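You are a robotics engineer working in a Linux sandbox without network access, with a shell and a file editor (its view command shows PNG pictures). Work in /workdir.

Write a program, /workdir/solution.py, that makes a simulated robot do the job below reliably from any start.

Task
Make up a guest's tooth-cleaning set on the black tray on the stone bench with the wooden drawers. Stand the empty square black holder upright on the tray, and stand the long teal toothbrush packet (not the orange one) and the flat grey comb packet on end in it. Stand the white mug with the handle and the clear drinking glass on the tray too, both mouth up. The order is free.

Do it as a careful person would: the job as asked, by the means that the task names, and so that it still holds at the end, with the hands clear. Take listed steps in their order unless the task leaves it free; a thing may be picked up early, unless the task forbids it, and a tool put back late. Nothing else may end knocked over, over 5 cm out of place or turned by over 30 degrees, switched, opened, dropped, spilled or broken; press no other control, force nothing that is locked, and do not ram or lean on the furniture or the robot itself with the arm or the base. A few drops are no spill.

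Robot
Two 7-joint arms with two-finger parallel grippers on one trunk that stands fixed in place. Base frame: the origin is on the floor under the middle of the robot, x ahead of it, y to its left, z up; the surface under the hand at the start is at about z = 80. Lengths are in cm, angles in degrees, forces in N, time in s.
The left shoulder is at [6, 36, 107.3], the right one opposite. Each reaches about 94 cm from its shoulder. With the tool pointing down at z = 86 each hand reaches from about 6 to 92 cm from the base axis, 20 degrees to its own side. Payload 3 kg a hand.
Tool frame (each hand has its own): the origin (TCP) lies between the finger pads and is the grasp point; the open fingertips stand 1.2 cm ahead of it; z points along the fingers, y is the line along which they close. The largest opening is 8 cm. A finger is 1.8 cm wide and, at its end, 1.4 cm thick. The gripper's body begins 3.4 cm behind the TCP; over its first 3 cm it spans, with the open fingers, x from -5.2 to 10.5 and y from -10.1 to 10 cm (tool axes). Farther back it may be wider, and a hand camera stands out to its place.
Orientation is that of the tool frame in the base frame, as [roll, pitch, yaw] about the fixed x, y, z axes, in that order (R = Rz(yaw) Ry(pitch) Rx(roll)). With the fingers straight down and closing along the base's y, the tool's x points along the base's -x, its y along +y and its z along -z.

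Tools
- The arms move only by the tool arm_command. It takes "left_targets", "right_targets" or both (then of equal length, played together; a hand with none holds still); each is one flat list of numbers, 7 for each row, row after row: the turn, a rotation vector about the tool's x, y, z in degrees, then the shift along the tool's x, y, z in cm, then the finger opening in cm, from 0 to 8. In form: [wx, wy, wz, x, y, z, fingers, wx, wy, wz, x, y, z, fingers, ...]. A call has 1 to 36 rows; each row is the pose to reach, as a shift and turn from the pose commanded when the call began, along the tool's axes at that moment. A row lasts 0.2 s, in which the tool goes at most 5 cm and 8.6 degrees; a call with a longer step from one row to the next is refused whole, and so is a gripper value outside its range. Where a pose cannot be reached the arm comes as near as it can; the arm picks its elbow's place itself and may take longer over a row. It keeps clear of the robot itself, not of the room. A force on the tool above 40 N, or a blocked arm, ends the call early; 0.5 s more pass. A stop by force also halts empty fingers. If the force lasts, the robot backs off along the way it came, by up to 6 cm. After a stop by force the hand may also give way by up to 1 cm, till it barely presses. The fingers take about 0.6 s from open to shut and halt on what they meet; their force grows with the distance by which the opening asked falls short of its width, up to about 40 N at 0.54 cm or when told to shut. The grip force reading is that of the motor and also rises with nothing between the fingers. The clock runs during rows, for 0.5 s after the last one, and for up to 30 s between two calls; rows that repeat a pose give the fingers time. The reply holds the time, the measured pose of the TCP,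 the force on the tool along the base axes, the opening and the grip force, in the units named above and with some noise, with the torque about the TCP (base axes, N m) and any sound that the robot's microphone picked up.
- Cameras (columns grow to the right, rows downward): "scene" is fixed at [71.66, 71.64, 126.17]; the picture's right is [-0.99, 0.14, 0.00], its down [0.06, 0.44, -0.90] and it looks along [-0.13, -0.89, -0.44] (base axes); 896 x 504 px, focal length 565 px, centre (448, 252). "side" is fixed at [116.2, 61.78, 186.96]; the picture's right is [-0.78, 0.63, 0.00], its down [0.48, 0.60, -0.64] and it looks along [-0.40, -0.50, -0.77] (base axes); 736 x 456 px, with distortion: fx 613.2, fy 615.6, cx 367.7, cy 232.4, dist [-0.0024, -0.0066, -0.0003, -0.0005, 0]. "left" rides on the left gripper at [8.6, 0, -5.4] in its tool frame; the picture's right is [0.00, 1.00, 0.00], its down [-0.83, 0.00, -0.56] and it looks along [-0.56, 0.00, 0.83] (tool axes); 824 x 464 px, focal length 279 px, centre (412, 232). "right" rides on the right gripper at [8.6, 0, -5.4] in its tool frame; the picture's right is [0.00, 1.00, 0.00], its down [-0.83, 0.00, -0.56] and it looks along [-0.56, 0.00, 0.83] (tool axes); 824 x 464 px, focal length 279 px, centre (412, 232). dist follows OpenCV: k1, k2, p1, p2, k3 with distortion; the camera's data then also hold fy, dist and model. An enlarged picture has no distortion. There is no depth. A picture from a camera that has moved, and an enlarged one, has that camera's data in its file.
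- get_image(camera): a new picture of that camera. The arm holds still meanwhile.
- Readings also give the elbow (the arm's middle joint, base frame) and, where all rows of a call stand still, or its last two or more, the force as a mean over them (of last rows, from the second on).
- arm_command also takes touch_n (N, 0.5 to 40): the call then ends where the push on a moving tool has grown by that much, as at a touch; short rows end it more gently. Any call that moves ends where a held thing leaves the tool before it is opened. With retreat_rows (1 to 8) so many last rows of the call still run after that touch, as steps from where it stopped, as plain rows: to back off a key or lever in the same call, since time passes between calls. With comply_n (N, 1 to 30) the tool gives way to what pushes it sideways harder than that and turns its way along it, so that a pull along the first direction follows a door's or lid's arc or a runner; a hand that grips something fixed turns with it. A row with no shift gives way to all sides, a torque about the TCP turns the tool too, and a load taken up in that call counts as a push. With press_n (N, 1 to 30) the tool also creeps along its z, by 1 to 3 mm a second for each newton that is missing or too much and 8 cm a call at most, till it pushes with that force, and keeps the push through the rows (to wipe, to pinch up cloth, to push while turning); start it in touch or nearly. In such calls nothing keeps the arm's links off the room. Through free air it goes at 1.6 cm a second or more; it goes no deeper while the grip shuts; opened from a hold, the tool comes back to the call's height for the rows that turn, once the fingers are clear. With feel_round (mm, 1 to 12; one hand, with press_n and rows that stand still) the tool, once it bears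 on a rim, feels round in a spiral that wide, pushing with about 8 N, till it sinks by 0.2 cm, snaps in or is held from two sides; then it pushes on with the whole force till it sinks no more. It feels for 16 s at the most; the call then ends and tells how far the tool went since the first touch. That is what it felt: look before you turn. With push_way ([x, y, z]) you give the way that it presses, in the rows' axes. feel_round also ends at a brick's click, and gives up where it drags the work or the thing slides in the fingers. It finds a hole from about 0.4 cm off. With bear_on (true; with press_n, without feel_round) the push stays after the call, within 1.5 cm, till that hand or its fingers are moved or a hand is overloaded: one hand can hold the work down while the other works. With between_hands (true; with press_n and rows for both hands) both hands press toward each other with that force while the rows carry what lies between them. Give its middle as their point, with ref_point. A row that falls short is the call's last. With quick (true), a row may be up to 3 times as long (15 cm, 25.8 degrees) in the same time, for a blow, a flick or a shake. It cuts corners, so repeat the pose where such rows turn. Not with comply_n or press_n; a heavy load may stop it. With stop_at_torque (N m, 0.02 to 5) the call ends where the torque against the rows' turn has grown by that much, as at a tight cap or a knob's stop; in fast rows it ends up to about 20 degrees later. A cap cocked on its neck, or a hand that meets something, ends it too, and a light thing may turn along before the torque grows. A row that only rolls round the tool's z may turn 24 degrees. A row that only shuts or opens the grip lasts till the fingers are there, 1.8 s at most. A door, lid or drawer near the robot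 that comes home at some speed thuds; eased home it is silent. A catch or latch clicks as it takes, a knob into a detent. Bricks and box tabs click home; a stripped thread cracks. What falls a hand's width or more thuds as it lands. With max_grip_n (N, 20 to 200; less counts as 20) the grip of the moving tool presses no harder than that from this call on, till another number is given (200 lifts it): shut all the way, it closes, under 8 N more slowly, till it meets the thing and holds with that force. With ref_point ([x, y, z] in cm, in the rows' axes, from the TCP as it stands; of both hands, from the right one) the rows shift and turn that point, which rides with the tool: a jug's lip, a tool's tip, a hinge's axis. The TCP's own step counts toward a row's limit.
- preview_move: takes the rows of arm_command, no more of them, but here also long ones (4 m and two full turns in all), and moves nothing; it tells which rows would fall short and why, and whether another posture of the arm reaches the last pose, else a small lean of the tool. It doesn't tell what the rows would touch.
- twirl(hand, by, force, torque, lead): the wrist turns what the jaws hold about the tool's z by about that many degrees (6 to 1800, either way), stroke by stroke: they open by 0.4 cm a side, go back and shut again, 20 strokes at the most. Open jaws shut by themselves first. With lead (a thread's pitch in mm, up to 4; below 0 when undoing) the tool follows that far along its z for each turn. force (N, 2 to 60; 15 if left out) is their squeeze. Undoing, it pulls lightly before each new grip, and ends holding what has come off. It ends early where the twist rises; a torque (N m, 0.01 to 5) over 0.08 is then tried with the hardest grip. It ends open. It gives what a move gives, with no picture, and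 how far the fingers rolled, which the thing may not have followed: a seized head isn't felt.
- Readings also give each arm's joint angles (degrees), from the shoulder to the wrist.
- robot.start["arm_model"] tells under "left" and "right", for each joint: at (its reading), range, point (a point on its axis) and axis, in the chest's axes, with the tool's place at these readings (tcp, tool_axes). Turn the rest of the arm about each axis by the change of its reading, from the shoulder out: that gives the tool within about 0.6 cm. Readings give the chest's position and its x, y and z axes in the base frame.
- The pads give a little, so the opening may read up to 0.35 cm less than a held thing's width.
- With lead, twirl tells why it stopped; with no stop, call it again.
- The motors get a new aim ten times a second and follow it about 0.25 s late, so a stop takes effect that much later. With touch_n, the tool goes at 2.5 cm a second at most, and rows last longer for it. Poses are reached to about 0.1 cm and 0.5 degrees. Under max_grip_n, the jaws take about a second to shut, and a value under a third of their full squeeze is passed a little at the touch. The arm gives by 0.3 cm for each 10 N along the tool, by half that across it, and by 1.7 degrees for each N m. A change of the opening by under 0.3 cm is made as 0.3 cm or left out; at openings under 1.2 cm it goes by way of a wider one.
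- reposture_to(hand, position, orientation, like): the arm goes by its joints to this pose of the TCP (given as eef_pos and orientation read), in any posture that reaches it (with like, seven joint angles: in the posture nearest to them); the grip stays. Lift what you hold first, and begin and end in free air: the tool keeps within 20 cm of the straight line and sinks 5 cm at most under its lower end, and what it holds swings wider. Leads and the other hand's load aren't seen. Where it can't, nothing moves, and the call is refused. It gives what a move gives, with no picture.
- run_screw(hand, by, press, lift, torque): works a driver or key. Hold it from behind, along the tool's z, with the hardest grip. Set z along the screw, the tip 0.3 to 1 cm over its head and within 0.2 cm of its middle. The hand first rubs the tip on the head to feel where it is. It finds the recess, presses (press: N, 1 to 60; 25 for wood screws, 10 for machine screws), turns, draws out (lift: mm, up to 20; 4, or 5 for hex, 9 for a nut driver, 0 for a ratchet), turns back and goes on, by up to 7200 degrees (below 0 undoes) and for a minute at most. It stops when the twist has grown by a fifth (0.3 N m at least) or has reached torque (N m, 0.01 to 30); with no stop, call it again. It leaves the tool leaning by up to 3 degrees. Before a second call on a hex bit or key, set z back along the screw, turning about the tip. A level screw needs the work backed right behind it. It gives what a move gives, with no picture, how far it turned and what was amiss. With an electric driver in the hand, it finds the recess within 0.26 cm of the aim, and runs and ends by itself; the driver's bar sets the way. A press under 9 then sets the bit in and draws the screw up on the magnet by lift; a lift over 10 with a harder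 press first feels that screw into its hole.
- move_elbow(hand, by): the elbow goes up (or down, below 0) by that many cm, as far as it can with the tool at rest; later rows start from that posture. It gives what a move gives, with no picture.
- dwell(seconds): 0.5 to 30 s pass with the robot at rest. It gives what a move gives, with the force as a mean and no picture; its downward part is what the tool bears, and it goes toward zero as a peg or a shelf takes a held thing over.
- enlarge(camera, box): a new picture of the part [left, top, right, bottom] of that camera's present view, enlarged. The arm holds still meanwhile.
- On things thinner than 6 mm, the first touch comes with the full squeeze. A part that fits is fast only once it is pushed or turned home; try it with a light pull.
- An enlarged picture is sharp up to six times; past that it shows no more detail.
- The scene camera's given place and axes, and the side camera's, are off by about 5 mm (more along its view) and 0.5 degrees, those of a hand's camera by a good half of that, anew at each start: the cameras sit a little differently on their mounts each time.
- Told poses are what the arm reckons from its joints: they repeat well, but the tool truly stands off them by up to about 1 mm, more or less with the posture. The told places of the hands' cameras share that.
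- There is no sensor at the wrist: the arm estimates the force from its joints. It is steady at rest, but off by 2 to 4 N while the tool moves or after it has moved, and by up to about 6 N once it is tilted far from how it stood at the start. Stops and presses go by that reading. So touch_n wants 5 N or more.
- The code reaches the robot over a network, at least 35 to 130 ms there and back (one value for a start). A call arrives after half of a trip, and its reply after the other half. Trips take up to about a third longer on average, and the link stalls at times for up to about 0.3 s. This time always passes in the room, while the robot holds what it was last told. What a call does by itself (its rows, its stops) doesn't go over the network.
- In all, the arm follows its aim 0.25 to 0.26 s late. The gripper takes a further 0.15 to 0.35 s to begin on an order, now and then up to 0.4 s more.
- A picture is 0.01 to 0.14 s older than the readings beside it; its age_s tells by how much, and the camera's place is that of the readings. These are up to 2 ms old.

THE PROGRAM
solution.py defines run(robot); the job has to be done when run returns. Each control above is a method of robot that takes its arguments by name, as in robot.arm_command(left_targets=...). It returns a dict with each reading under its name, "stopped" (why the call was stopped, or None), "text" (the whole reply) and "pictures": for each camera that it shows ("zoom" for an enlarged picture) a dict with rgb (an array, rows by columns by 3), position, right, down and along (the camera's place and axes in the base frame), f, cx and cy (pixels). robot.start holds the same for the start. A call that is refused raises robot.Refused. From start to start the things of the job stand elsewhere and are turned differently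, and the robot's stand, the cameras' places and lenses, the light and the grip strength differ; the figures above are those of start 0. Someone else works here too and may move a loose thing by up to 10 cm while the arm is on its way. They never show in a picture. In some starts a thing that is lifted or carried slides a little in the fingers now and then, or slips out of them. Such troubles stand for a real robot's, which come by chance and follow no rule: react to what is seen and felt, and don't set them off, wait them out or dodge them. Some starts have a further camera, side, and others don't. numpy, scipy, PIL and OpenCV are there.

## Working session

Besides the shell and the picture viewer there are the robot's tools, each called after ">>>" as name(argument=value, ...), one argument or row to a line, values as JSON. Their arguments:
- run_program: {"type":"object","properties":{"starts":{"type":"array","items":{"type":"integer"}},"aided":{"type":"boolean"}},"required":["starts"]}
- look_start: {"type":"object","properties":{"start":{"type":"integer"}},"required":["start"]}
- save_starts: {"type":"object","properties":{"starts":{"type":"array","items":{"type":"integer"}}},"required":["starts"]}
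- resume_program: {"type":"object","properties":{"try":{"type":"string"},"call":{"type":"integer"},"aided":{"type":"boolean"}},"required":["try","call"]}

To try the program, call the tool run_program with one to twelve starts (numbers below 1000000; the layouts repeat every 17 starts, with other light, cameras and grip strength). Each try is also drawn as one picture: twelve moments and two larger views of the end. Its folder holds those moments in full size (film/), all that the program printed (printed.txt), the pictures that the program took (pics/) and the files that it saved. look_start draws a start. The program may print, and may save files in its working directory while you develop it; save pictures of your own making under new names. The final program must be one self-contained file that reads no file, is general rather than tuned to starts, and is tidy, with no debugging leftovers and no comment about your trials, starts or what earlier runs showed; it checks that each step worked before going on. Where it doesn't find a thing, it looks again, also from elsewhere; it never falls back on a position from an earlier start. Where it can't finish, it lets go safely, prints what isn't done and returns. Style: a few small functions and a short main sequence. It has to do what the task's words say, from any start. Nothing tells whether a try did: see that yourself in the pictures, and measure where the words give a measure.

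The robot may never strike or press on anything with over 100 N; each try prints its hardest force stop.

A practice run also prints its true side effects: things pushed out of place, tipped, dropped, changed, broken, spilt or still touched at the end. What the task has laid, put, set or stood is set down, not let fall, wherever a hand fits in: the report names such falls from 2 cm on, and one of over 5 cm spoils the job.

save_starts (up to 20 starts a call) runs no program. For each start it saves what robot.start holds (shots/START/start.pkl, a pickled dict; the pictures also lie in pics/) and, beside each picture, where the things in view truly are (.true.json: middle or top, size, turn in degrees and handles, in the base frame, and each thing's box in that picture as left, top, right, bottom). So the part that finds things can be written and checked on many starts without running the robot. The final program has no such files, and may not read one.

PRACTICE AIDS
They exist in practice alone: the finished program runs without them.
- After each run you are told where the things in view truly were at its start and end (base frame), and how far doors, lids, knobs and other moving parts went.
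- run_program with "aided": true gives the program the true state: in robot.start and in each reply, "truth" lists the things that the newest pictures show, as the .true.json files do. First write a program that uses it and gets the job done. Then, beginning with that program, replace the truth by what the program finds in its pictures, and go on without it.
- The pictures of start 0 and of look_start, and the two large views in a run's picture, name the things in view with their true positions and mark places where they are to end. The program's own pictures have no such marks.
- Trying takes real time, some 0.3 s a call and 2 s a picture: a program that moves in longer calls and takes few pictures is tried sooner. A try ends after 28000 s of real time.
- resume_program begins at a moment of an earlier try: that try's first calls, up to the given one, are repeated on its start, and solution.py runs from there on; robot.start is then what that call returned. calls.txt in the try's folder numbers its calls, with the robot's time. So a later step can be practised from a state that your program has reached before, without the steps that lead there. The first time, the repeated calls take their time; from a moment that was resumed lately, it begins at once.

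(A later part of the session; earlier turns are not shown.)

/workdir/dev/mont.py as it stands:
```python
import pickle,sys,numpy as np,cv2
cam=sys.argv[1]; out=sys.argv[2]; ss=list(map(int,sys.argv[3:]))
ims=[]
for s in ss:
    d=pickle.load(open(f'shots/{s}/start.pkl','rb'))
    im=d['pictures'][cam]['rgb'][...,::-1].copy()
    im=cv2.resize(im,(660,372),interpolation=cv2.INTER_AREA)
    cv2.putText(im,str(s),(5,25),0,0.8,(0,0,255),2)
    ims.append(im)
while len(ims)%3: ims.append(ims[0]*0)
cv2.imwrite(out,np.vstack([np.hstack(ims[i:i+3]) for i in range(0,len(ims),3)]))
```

View /workdir/dev/m1.png

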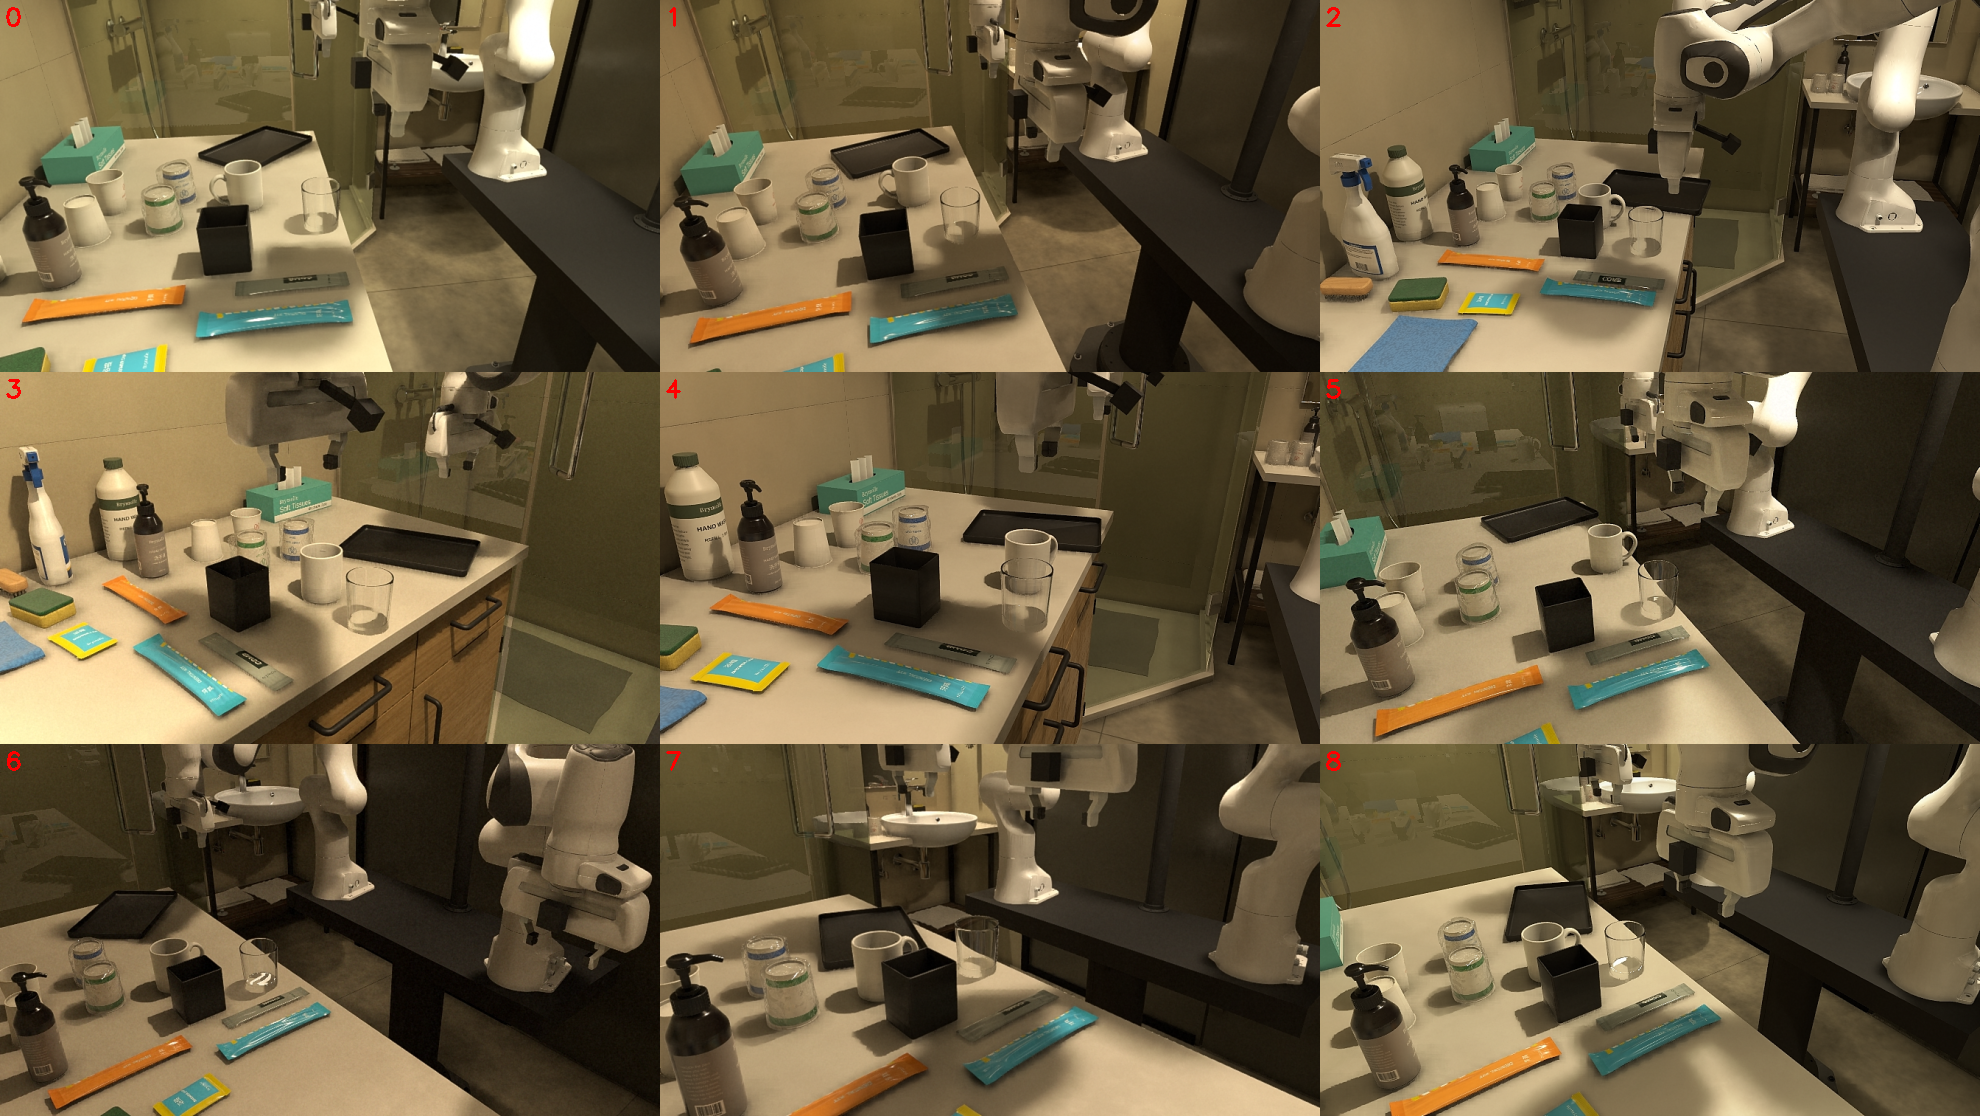

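View /workdir/dev/m2.png

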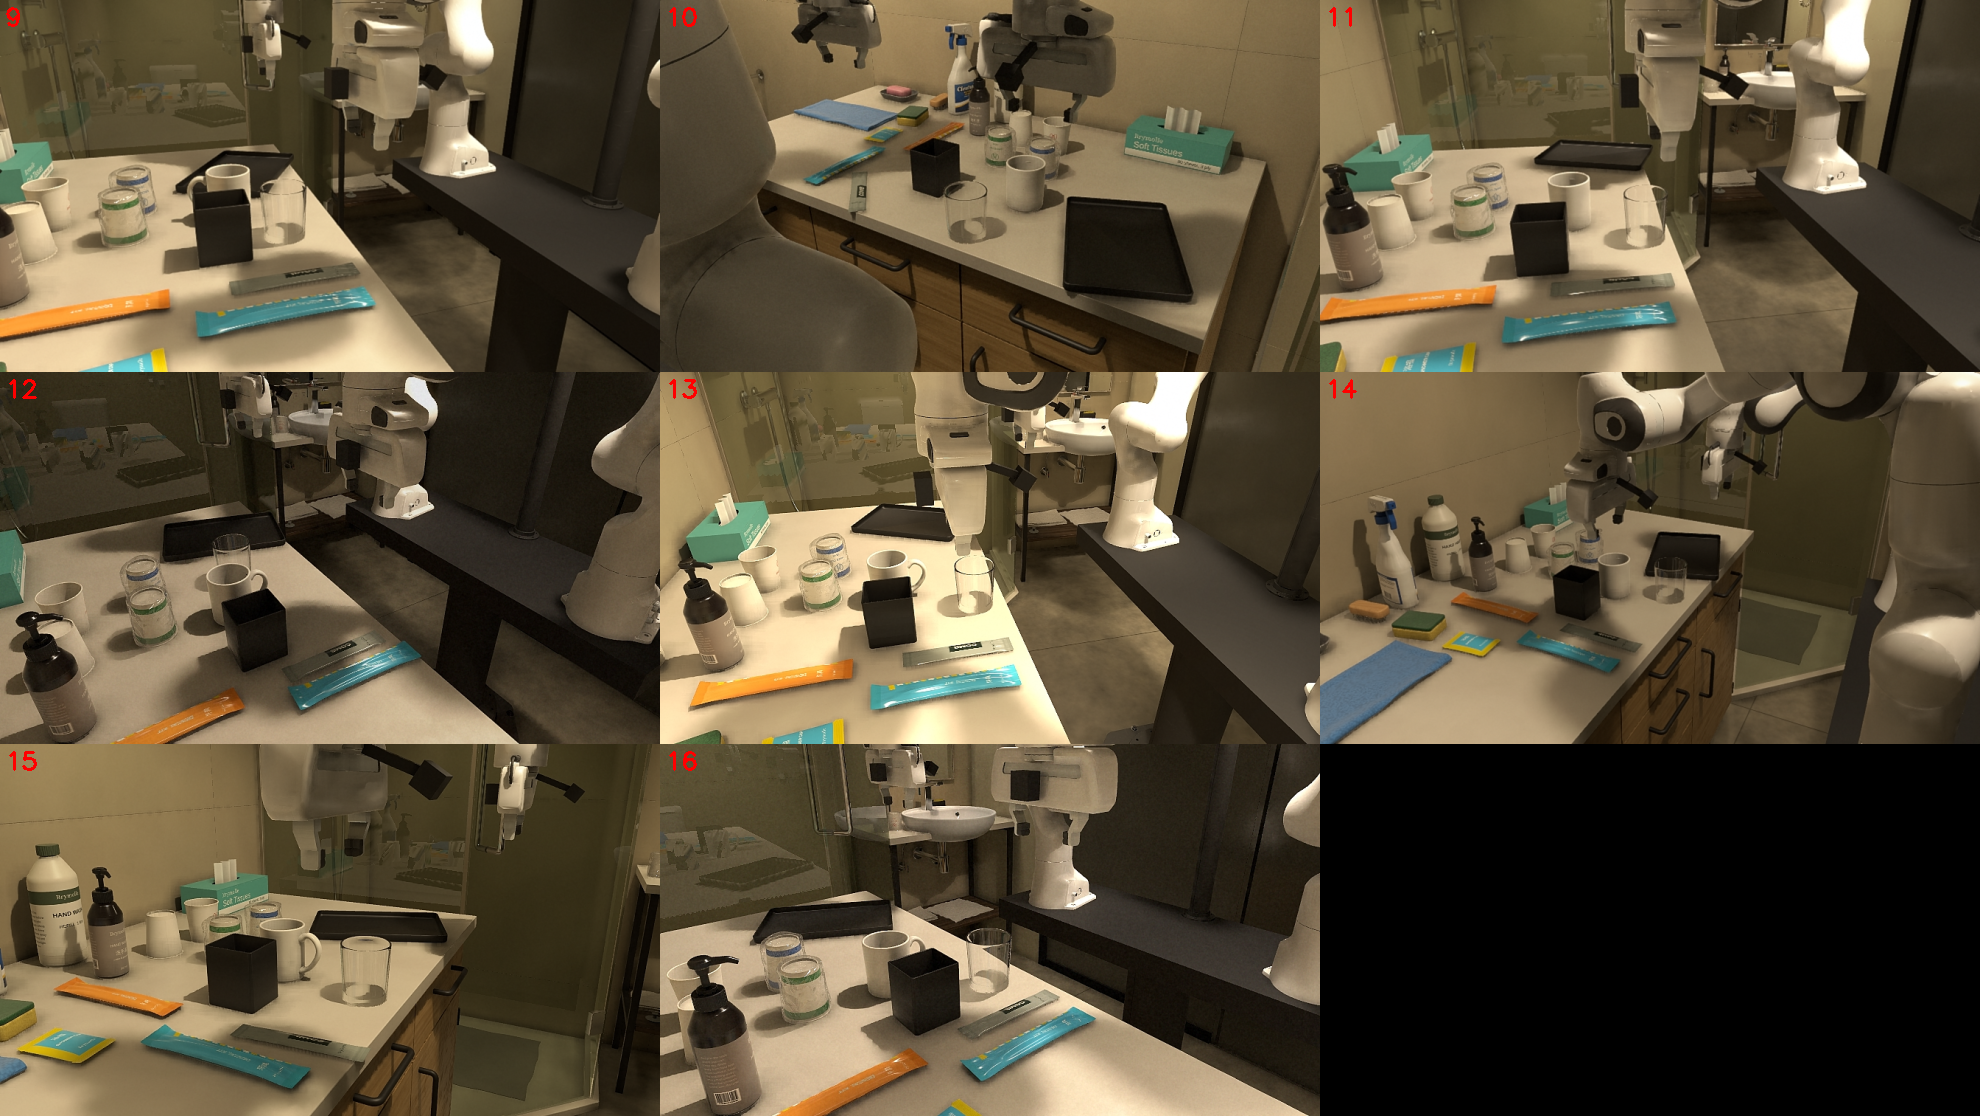

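```bash
cd /workdir; python3 dev/mont.py left dev/m1.png 0 1 2 3 4 5 6 7 8;python3 dev/mont.py right dev/m2.png 8 9 10 11 12 13 14 15 16; python3 - <<'E'
import json,glob
for s in (2,8,10):
    for f in sorted(glob.glob(f'shots/{s}/pics/*.true.json'))[:1]:
        for t in json.load(open(f))['things']: print(s,t)
E
```

```text
2 {'name': 'amenity holder', 'centre': [76.0, 3.0, 84.8], 'size': [8.4, 7.5, 9.7], 'yaw': 180.0, 'tilt': 0, 'foot_top_z': [80.0, 89.7], 'box': [280, 269, 362, 365]}
2 {'name': 'amenity tray', 'top': [64.7, -28.7, 80.3], 'size': [18.0, 28.0], 'yaw': 84.0}
2 {'name': 'toothbrush packet', 'centre': [68.0, 19.0, 80.7], 'size': [4.7, 22.8, 1.4], 'yaw': -90.0, 'tilt': 0, 'foot_top_z': [80.0, 81.4], 'box': [424, 170, 470, 311]}
2 {'name': 'spare amenity holder', 'top': [76.0, 3.0, 80.4], 'size': [7.6, 6.7], 'yaw': 180.0}
2 {'name': 'comb packet', 'centre': [65.0, 13.5, 80.3], 'size': [3.6, 19.0, 0.6], 'yaw': 89.0, 'tilt': 0, 'foot_top_z': [80.0, 80.6], 'box': [385, 159, 417, 284]}
2 {'name': 'tooth mug', 'centre': [74.2, -9.0, 84.7], 'size': [11.6, 7.8, 9.5], 'yaw': 180.0, 'tilt': 0, 'foot_top_z': [80.0, 89.5], 'handles': [[68.8, -9.0, 85.5]], 'box': [186, 270, 281, 361]}
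2 {'name': 'tumbler', 'centre': [61.6, 0.4, 84.6], 'size': [8.0, 7.8, 9.2], 'yaw': 72.0, 'tilt': 0, 'foot_top_z': [80.0, 89.2], 'box': [219, 181, 324, 283]}
2 {'name': 'amenity tray', 'centre': [64.7, -28.7, 80.9], 'size': [20.0, 30.0, 1.8], 'yaw': 84.0, 'tilt': 0, 'foot_top_z': [80.0, 81.8], 'box': [0, 105, 191, 318]}
2 {'name': "blue-banded cup's bag", 'centre': [89.0, -23.1, 84.8], 'corners': [[87.8, -27.7, 88.1], [93.1, -22.0, 86.7], [89.0, -19.1, 81.7], [85.2, -23.0, 80.0]], 'top_z': 88.7, 'box': [134, 327, 215, 399]}
2 {'name': 'blue-banded cup', 'centre': [89.0, -23.0, 84.2], 'size': [7.0, 7.0, 8.3], 'yaw': 30.0, 'tilt': 180, 'foot_top_z': [80.0, 88.3], 'box': [147, 328, 211, 397]}
2 {'name': 'comb drawer', 'centre': [73.6, -44.2, 66.5], 'handles': [[51.9, -44.2, 70.5]], 'moves': 'slides', 'axis': [-1.0, 0.0, 0.0], 'now': 0.0, 'shut_open': [0.0, 38.0], 'box': [0, 102, 186, 129]}
2 {'name': 'shower cap packet', 'centre': [88.0, 25.5, 80.5], 'corners': [[83.2, 21.8, 80.6], [93.6, 23.0, 80.6], [92.8, 29.2, 80.6], [82.5, 27.9, 80.6]], 'top_z': 81.1, 'box': [453, 320, 493, 358]}
8 {'name': 'amenity holder', 'centre': [76.0, 8.0, 84.8], 'size': [8.4, 7.5, 9.7], 'yaw': 180.0, 'tilt': 0, 'foot_top_z': [80.0, 89.7], 'box': [217, 239, 329, 346]}
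8 {'name': 'amenity tray', 'top': [65.2, -30.9, 80.3], 'size': [18.0, 28.0], 'yaw': -22.0}
8 {'name': 'toothbrush packet', 'centre': [68.0, 24.0, 80.7], 'size': [4.7, 22.8, 1.4], 'yaw': -90.0, 'tilt': 0, 'foot_top_z': [80.0, 81.4], 'box': [393, 110, 442, 289]}
8 {'name': 'spare amenity holder', 'top': [76.0, 8.0, 80.4], 'size': [7.6, 6.7], 'yaw': 180.0}
8 {'name': 'comb packet', 'centre': [65.0, 16.0, 80.3], 'size': [3.6, 19.0, 0.6], 'yaw': -90.0, 'tilt': 0, 'foot_top_z': [80.0, 80.6], 'box': [312, 97, 368, 257]}
8 {'name': 'tooth mug', 'centre': [74.2, -4.0, 84.7], 'size': [11.6, 7.8, 9.5], 'yaw': 180.0, 'tilt': 0, 'foot_top_z': [80.0, 89.5], 'handles': [[68.8, -4.0, 85.5]], 'box': [111, 239, 236, 344]}
8 {'name': 'tumbler', 'centre': [62.2, 3.7, 84.6], 'size': [8.0, 7.8, 9.2], 'yaw': 13.0, 'tilt': 0, 'foot_top_z': [80.0, 89.2], 'box': [106, 132, 261, 246]}
8 {'name': 'amenity tray', 'centre': [65.2, -30.9, 80.9], 'size': [20.0, 30.0, 1.8], 'yaw': -22.0, 'tilt': 0, 'foot_top_z': [80.0, 81.8], 'box': [0, 141, 99, 292]}
8 {'name': 'shower cap packet', 'centre': [88.0, 30.5, 80.5], 'corners': [[83.2, 26.8, 80.6], [93.6, 28.0, 80.6], [92.8, 34.2, 80.6], [82.5, 32.9, 80.6]], 'top_z': 81.1, 'box': [434, 300, 478, 346]}
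8 {'name': 'toothbrush packet', 'centre': [94.0, 17.0, 80.7], 'size': [4.7, 22.8, 1.4], 'yaw': -88.0, 'tilt': 0, 'foot_top_z': [80.0, 81.4], 'box': [349, 301, 392, 387]}
8 {'name': 'cup drawer', 'centre': [73.6, 3.0, 66.5], 'handles': [[51.9, 3.0, 70.5]], 'moves': 'slides', 'axis': [-1.0, 0.0, 0.0], 'now': 0.0, 'shut_open': [0.0, 38.0], 'box': [161, 42, 311, 63]}
8 {'name': 'dental kit drawer', 'centre': [73.6, 45.1, 66.5], 'handles': [[51.9, 45.1, 70.5]], 'moves': 'slides', 'axis': [-1.0, 0.0, 0.0], 'now': 0.0, 'shut_open': [0.0, 38.0], 'box': [523, 42, 674, 63]}
10 {'name': 'amenity holder', 'centre': [70.8, -1.2, 84.8], 'size': [8.4, 7.5, 9.7], 'yaw': 179.0, 'tilt': 0, 'foot_top_z': [80.0, 89.7], 'box': [156, 141, 296, 249]}
10 {'name': 'amenity tray', 'top': [69.6, -43.9, 80.3], 'size': [18.0, 28.0], 'yaw': 113.0}
10 {'name': 'toothbrush packet', 'centre': [68.0, 24.0, 80.7], 'size': [4.7, 22.8, 1.4], 'yaw': -90.0, 'tilt': 0, 'foot_top_z': [80.0, 81.4], 'box': [440, 36, 502, 237]}
10 {'name': 'spare amenity holder', 'top': [70.8, -1.2, 80.4], 'size': [7.6, 6.7], 'yaw': 179.0}
10 {'name': 'comb packet', 'centre': [60.0, 12.1, 80.3], 'size': [3.6, 19.0, 0.6], 'yaw': -47.0, 'tilt': 0, 'foot_top_z': [80.0, 80.6], 'box': [264, 0, 430, 154]}
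10 {'name': 'tooth mug', 'centre': [75.9, -20.9, 84.7], 'size': [11.6, 7.8, 9.5], 'yaw': 23.0, 'tilt': 0, 'foot_top_z': [80.0, 89.5], 'handles': [[80.9, -18.9, 85.5]], 'box': [0, 173, 144, 276]}
10 {'name': 'tumbler', 'centre': [58.3, -17.8, 84.6], 'size': [8.0, 7.8, 9.2], 'yaw': 148.0, 'tilt': 0, 'foot_top_z': [80.0, 89.2], 'box': [0, 7, 95, 114]}
10 {'name': 'amenity tray', 'centre': [69.6, -43.9, 80.9], 'size': [20.0, 30.0, 1.8], 'yaw': 113.0, 'tilt': 0, 'foot_top_z': [80.0, 81.8], 'box': [0, 171, 31, 273]}
10 {'name': 'shower cap packet', 'centre': [88.0, 30.5, 80.5], 'corners': [[83.2, 26.8, 80.6], [93.6, 28.0, 80.6], [92.8, 34.2, 80.6], [82.5, 32.9, 80.6]], 'top_z': 81.1, 'box': [471, 251, 515, 302]}
10 {'name': 'toothbrush packet', 'centre': [94.0, 17.0, 80.7], 'size': [4.7, 22.8, 1.4], 'yaw': -88.0, 'tilt': 0, 'foot_top_z': [80.0, 81.4], 'box': [388, 252, 421, 348]}
10 {'name': 'spare soap pump', 'centre': [103.5, 9.1, 98.4], 'handles': [[104.0, 9.0, 99.2]], 'moves': 'slides', 'axis': [0.0, 0.0, -1.0], 'now': -0.0, 'shut_open': [0.0, 1.3], 'box': [344, 432, 355, 447]}
10 {'name': "green-banded cup's bag", 'centre': [90.0, -6.0, 84.8], 'corners': [[89.1, -9.8, 81.7], [93.7, -7.0, 80.0], [91.1, -1.5, 86.5], [86.3, -5.1, 81.7]], 'top_z': 88.7, 'box': [213, 267, 290, 343]}
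10 {'name': 'green-banded cup', 'centre': [90.0, -6.0, 84.2], 'size': [7.0, 7.0, 8.3], 'yaw': 100.0, 'tilt': 180, 'foot_top_z': [80.0, 88.3], 'box': [220, 268, 289, 340]}
10 {'name': 'pump collar', 'centre': [104.0, 9.0, 88.5], 'size': [3.2, 3.2, 14.9], 'yaw': -85.0, 'tilt': 0, 'foot_top_z': [81.0, 95.9], 'box': [341, 410, 364, 435]}
10 {'name': 'cup drawer', 'centre': [73.6, 3.0, 66.5], 'handles': [[51.9, 3.0, 70.5]], 'moves': 'slides', 'axis': [-1.0, 0.0, 0.0], 'now': 0.0, 'shut_open': [0.0, 38.0]}
10 {'name': "blue-banded cup's bag", 'centre': [89.0, -18.1, 84.8], 'corners': [[87.8, -22.7, 88.1], [93.1, -17.0, 86.7], [89.0, -14.1, 81.7], [85.2, -18.0, 80.0]], 'top_z': 88.7, 'box': [113, 262, 216, 340]}
```

View /workdir/dev/m1.png

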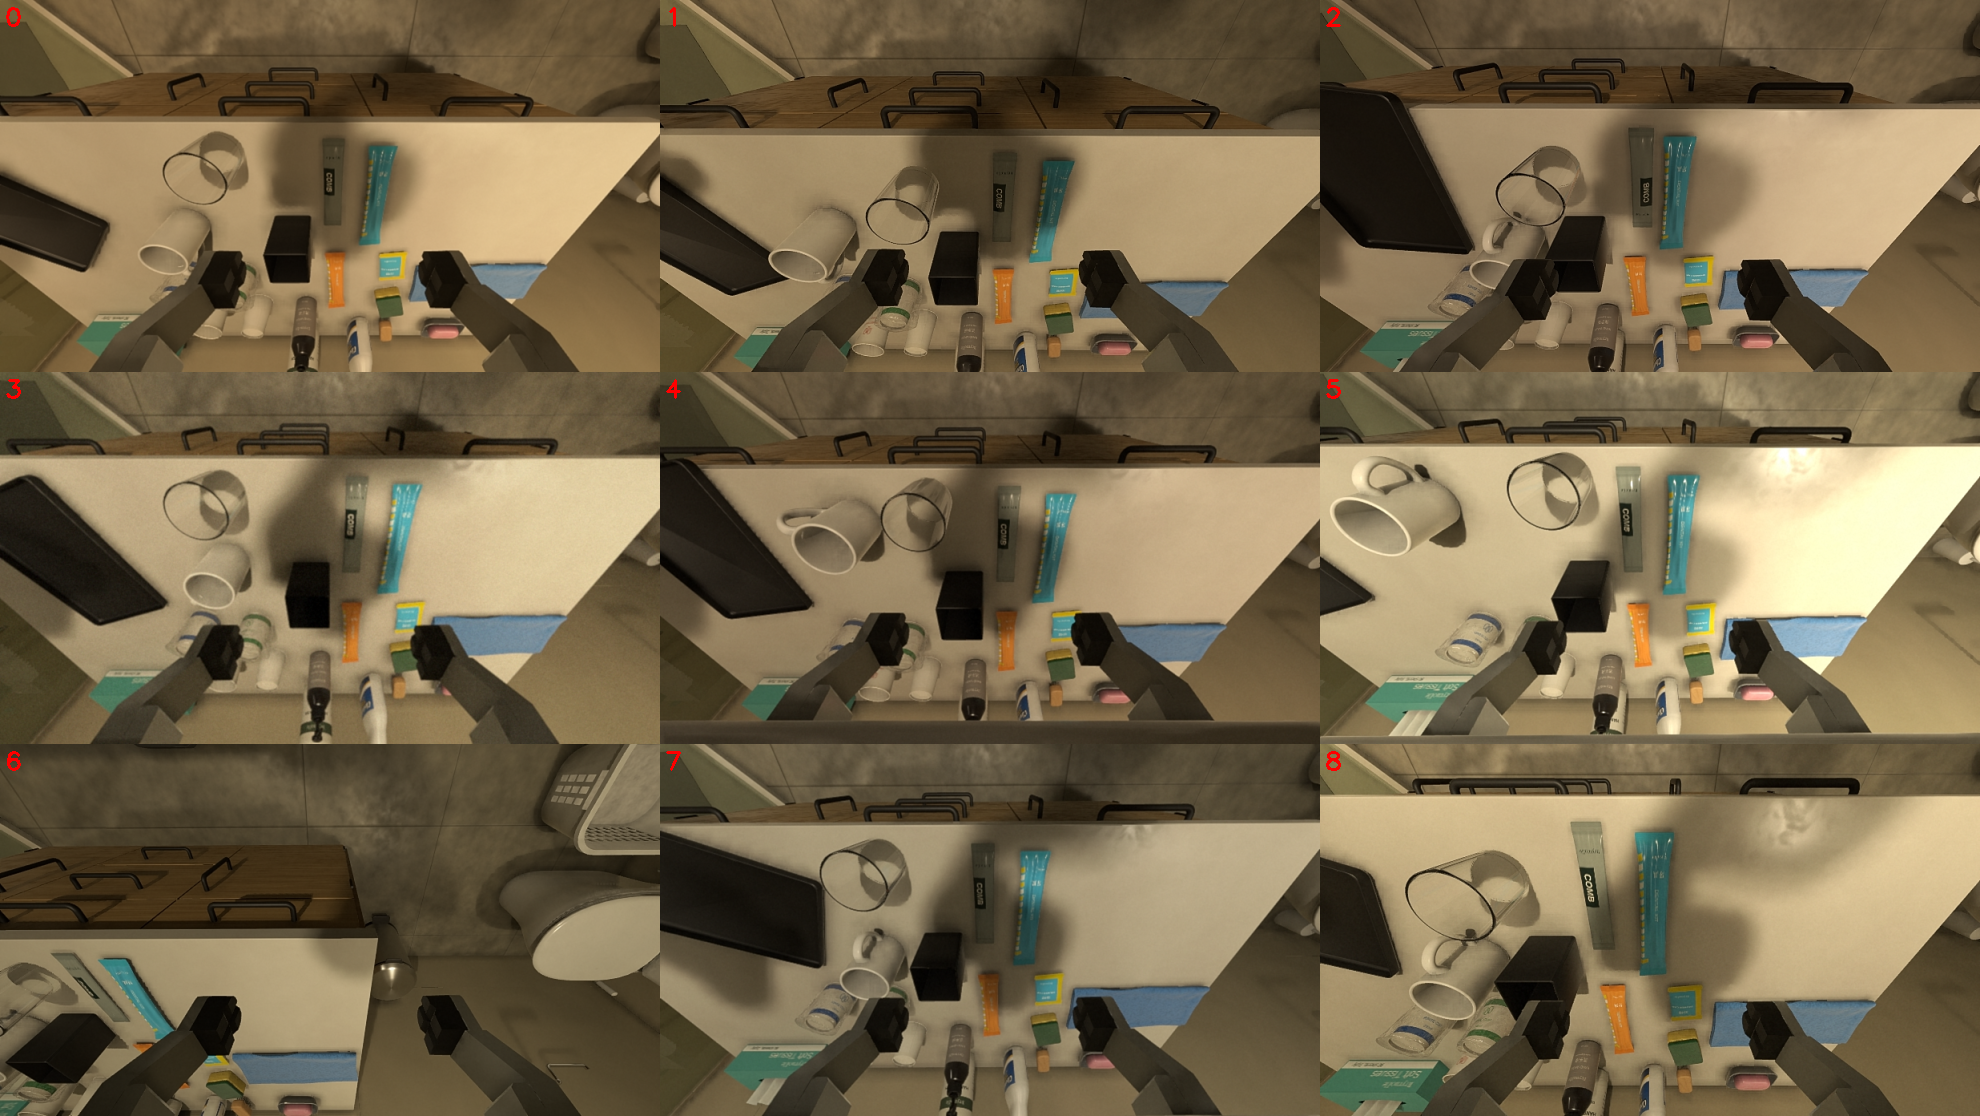

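View /workdir/dev/m2.png

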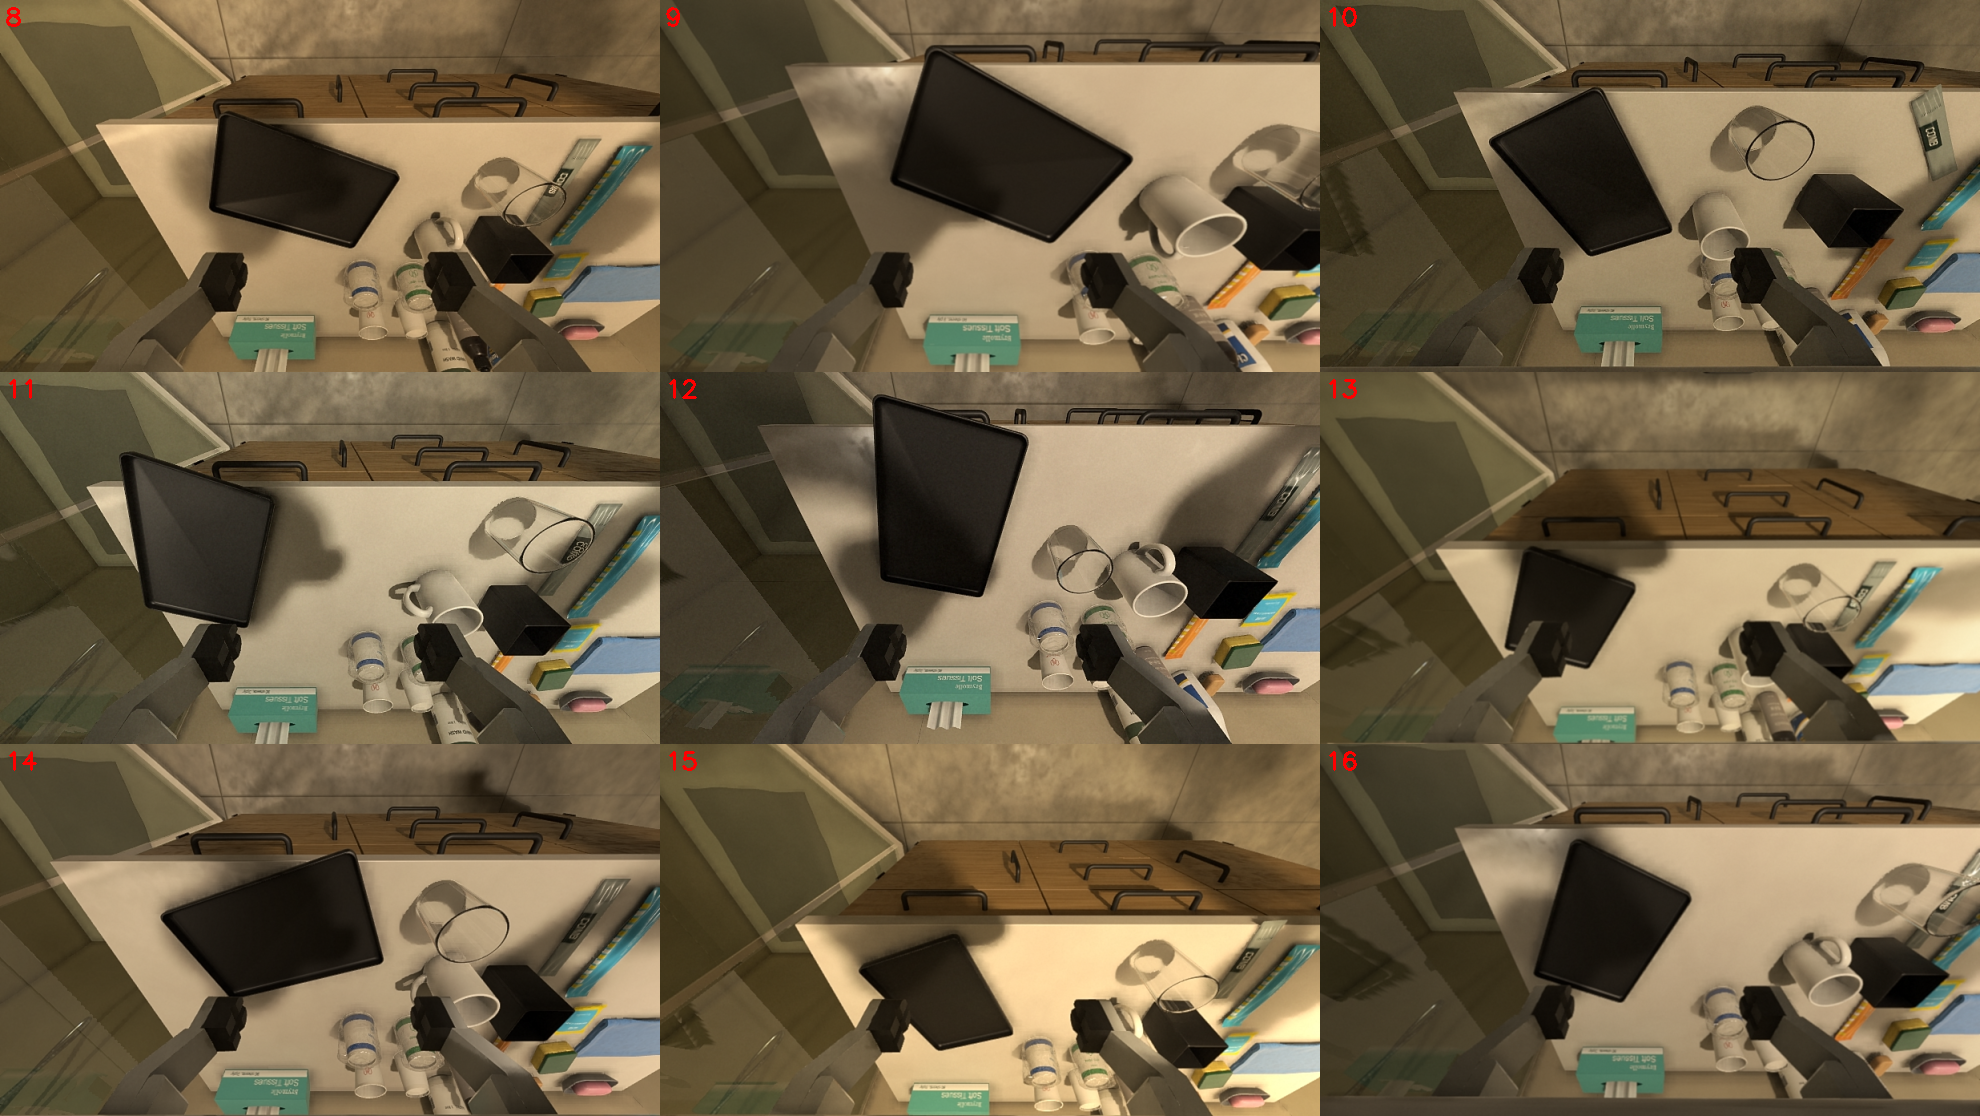

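```bash
cd /workdir; cat > dev/base.py <<'E'
import time, pickle
import numpy as np, cv2
from scipy.spatial.transform import Rotation as Rot
UP=np.array([0,0,1.])
def rz(a): return Rot.from_euler('z',a,degrees=True).as_matrix()
def ry(a): return Rot.from_euler('y',a,degrees=True).as_matrix()
def rx(a): return Rot.from_euler('x',a,degrees=True).as_matrix()
DOWN=np.diag([-1.,1,-1])
def tool(yaw=0,tilt=0):
    "tilt>0: fingers point ahead"
    return rz(yaw)@ry(-tilt)@DOWN
class Bot:
    def __init__(s,robot):
        s.r=robot; s.last=robot.start; s.open={'left':8.,'right':8.}
    def pose(s,h):
        return np.array(s.last[h+'_eef_pos']),Rot.from_euler('xyz',s.last[h+'_orientation'],degrees=True).as_matrix()
    def rows(s,h,way,step=4.5,turn=8.0,grip=None):
        p0,R0=s.pose(h); p,R=p0,R0; out=[]
        g=s.open[h] if grip is None else grip
        for q,S in way:
            q=np.array(q,float)
            w=Rot.from_matrix(R.T@S).as_rotvec()
            n=max(1,int(np.ceil(max(np.linalg.norm(q-p)/step,np.degrees(np.linalg.norm(w))/turn))))
            for t in np.arange(1,n+1)/n:
                out.append((p+(q-p)*t,R@Rot.from_rotvec(w*t).as_matrix()))
            p,R=q,S
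        return out
    def flat(s,h,poses,g):
        p0,R0=s.pose(h)
        return [float(v) for p,R in poses for v in (*Rot.from_matrix(R0.T@R).as_rotvec(degrees=True),*(R0.T@(p-p0)),g)]
    def go(s,h,way,step=4.5,turn=8.0,grip=None,**kw):
        if grip is not None: s.open[h]=grip
        poses=s.rows(h,way,step,turn)
        while poses:
            n=len(poses) if len(poses)<=36 else 30
            for k in range(1,n):
                if Rot.from_matrix(s.pose(h)[1].T@poses[k][1]).magnitude()>2.6: n=k;break
            s.last=s.r.arm_command(**{h+'_targets':s.flat(h,poses[:n],s.open[h])},**kw); poses=poses[n:]
            if s.last['stopped']: print('STOP',s.last['stopped']); break
        return s.last
    def grip(s,h,g,n=1,**kw):
        s.open[h]=g
        s.last=s.r.arm_command(**{h+'_targets':[0,0,0,0,0,0,g]*n},**kw)
        return s.last[h+'_grip_width']
E
cat dev/base.py > solution.py; cat >> solution.py <<'E'
def run(robot):
    b=Bot(robot)
    print([m for m in dir(robot) if not m.startswith('_')])
    t=time.time()
    r=b.go('right',[((58,-30,115),tool(0,-15))])
    print(time.time()-t, r.keys(), r['text'], list(r['pictures']))
    print(r['truth'])
    t=time.time()
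    r=b.go('left',[((58,15,115),tool(0,-15))])
    print(time.time()-t, r['text'], list(r['pictures']))
    for cam in ('left','right'):
        t=time.time(); r=robot.get_image(camera=cam); print(time.time()-t, r['text'], list(r['pictures']), list(r))
    t=time.time(); r=robot.enlarge(camera='left',box=[200,100,600,350]); print(time.time()-t, r['text'], {k:(v if k!='rgb' else v.shape) for k,v in r['pictures']['zoom'].items()})
    for tgt in [((70,-30,101),tool(0,90)),((70,-30,101),tool(0,70)),((70,-30,101),tool(170,-70)),((64,29,81),tool(0,20)),((76,13,88),tool(0,0))]:
        t=time.time(); r=robot.preview_move(right_targets=b.flat('right',[(np.array(tgt[0]),tgt[1])],8)); print(time.time()-t, r)
    b.go('right',[((70,-30,110),tool(0,0))])
    b.go('right',[((70,-30,110),tool(0,70))])
    print(b.last['text'])
    robot.get_image(camera='scene')
    b.go('right',[((65,-30,110),tool(0,0))])
    b.go('right',[((65,-30,110),tool(90,0)),((65,-30,110),tool(180,0))])
    print(b.last['text'])
    b.go('right',[((70,-30,110),tool(180,-70))])
    print(b.last['text'])
    robot.get_image(camera='scene');robot.get_image(camera='right')
E
```

```text
(no output)
```

>>> run_program(
  starts=[3],
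  aided=true,
)

```text
start 3: the program ran to its end; ended at 24 s after 19 calls; force stops 0; side effects: none; picture: runs/002_start3/film.png
truly, at the start (base frame, cm): amenity holder middle [76.0, 13.0, 84.8], turned 180.0 degrees; amenity tray top [72.2, -33.5, 80.3], turned 109.0 degrees; toothbrush packet middle [68.0, 29.0, 80.7], turned -90.0 degrees; comb packet middle [65.0, 21.0, 80.3], turned -90.0 degrees; tooth mug middle [72.4, -4.1, 84.7], turned -50.0 degrees; tumbler middle [57.9, -0.5, 84.6], turned -2.0 degrees; amenity tray middle [72.2, -33.5, 80.9], turned 109.0 degrees; comb drawer middle [73.6, -34.2, 66.5], slid to 0.0 (shut 0.0, open 38.0); blue-banded cup's bag middle [89.0, -13.1, 84.8]; blue-banded cup middle [89.0, -13.0, 84.2], turned 30.0 degrees
truly, at the end (base frame, cm): amenity holder middle [76.0, 13.0, 84.8], turned 180.0 degrees; amenity tray top [72.2, -33.5, 80.3], turned 109.0 degrees; toothbrush packet middle [68.0, 29.0, 80.7], turned -90.0 degrees; spare amenity holder top [76.0, 13.0, 80.4], turned 180.0 degrees; comb packet middle [65.0, 21.0, 80.3], turned -90.0 degrees; tooth mug middle [72.4, -4.1, 84.7], turned -50.0 degrees; tumbler middle [57.9, -0.5, 84.6], turned -2.0 degrees; amenity tray middle [72.2, -33.5, 80.9], turned 109.0 degrees; blue-banded cup's bag middle [89.0, -13.1, 84.8]; blue-banded cup middle [89.0, -13.0, 84.2], turned 30.0 degrees; green-banded cup middle [90.0, -1.0, 84.2], turned 100.0 degrees; green-banded cup's bag middle [90.0, -1.0, 84.8]; comb drawer middle [73.6, -34.2, 66.5], slid to 0.0 (shut 0.0, open 38.0)
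truly, parts that move: comb drawer slides from 0 (shut) to 380 (open) mm: 0 at the start, 0 to 0 on the way, 0 at the end
[57.9, -0.5, 84.6], 'size': [8.0, 7.8, 9.2], 'yaw': -2.0, 'tilt': 0, 'foot_top_z': [80.0, 89.2]}, {'name': 'amenity tray', 'centre': [72.2, -33.5, 80.9], 'size': [20.0, 30.0, 1.8], 'yaw': 109.0, 'tilt': 0, 'foot_top_z': [80.0, 81.8]}], 'pictures': {}}
time_s: 9.0
left_eef_pos: [57.96, 14.98, 114.99]
left_orientation: [179.9, -14.9, 180.0]
left_force: [-0.8, 0.1, -0.2]
left_moment: [-0.02, -0.18, -0.13]
left_grip_width: 7.99
left_grip_force: 0.1
left_joint angles: [15.2, 9.2, 5.5, 93.0, 4.2, 91.8, 20.2]
left_elbow: [18.51, 31.79, 137.2]
right_eef_pos: [70.02, -29.96, 109.99]
right_orientation: [-178.7, 70.3, -178.6]
right_force: [1.4, 0.3, 1.0]
right_moment: [0.18, 0.19, -0.27]
right_grip_width: 7.99
right_grip_force: 0.0
right_joint angles: [91.0, 58.5, -90.8, 124.1, 141.6, 28.1, -88.7]
right_elbow: [13.8, -9.01, 123.89]
right joints allow a turn about the tool's z of: [260.0, -150.0]
chest position: [-0.01, 0.0, 107.3]
chest axes: [[1.0, 0.0, 0.0], [0.0, 1.0, 0.0001], [0.0, -0.0001, 1.0]]
time_s: 17.5
left_eef_pos: [57.96, 15.01, 114.98]
left_orientation: [179.9, -14.9, 180.0]
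left_force: [-1.0, -0.4, 0.5]
left_moment: [-0.04, -0.24, -0.13]
left_grip_width: 7.99
left_grip_force: 0.0
left_joint angles: [15.2, 9.2, 5.5, 93.0, 4.2, 91.8, 20.2]
left_elbow: [18.51, 31.79, 137.2]
right_eef_pos: [65.0, -29.93, 109.97]
right_orientation: [180.0, 0.0, -0.2]
right_force: [1.2, 0.4, 0.5]
right_moment: [-0.12, 0.21, -0.01]
right_grip_width: 7.99
right_grip_force: 0.0
right_joint angles: [64.0, 13.7, -63.0, 105.4, 13.2, 68.8, -183.0]
right_elbow: [17.52, -29.21, 137.08]
right joints allow a turn about the tool's z of: [330.0, -30.0]
chest position: [-0.01, 0.02, 107.3]
chest axes: [[1.0, 0.0, 0.0], [0.0, 1.0, -0.0001], [0.0, 0.0001, 1.0]]
time_s: 23.4
left_eef_pos: [57.96, 15.02, 114.98]
left_orientation: [179.9, -14.9, 180.0]
left_force: [-0.7, 0.4, 0.7]
left_moment: [-0.08, 0.0, -0.08]
left_grip_width: 7.99
left_grip_force: 0.0
left_joint angles: [15.1, 9.2, 5.5, 93.0, 4.2, 91.8, 20.2]
left_elbow: [18.51, 31.79, 137.2]
right_eef_pos: [70.04, -29.96, 110.08]
right_orientation: [179.9, -70.1, 0.1]
right_force: [1.9, 0.5, 0.8]
right_moment: [0.17, 0.1, -0.18]
right_grip_width: 7.99
right_grip_force: 0.2
right_joint angles: [-57.4, 8.3, 62.1, 119.0, -153.6, 15.1, -31.1]
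right_elbow: [16.71, -39.12, 138.02]
right joints allow a turn about the tool's z of: [230.0, -180.0]
chest position: [-0.01, 0.01, 107.3]
chest axes: [[1.0, 0.0, 0.0], [0.0, 1.0, 0.0], [0.0, 0.0, 1.0]]
```

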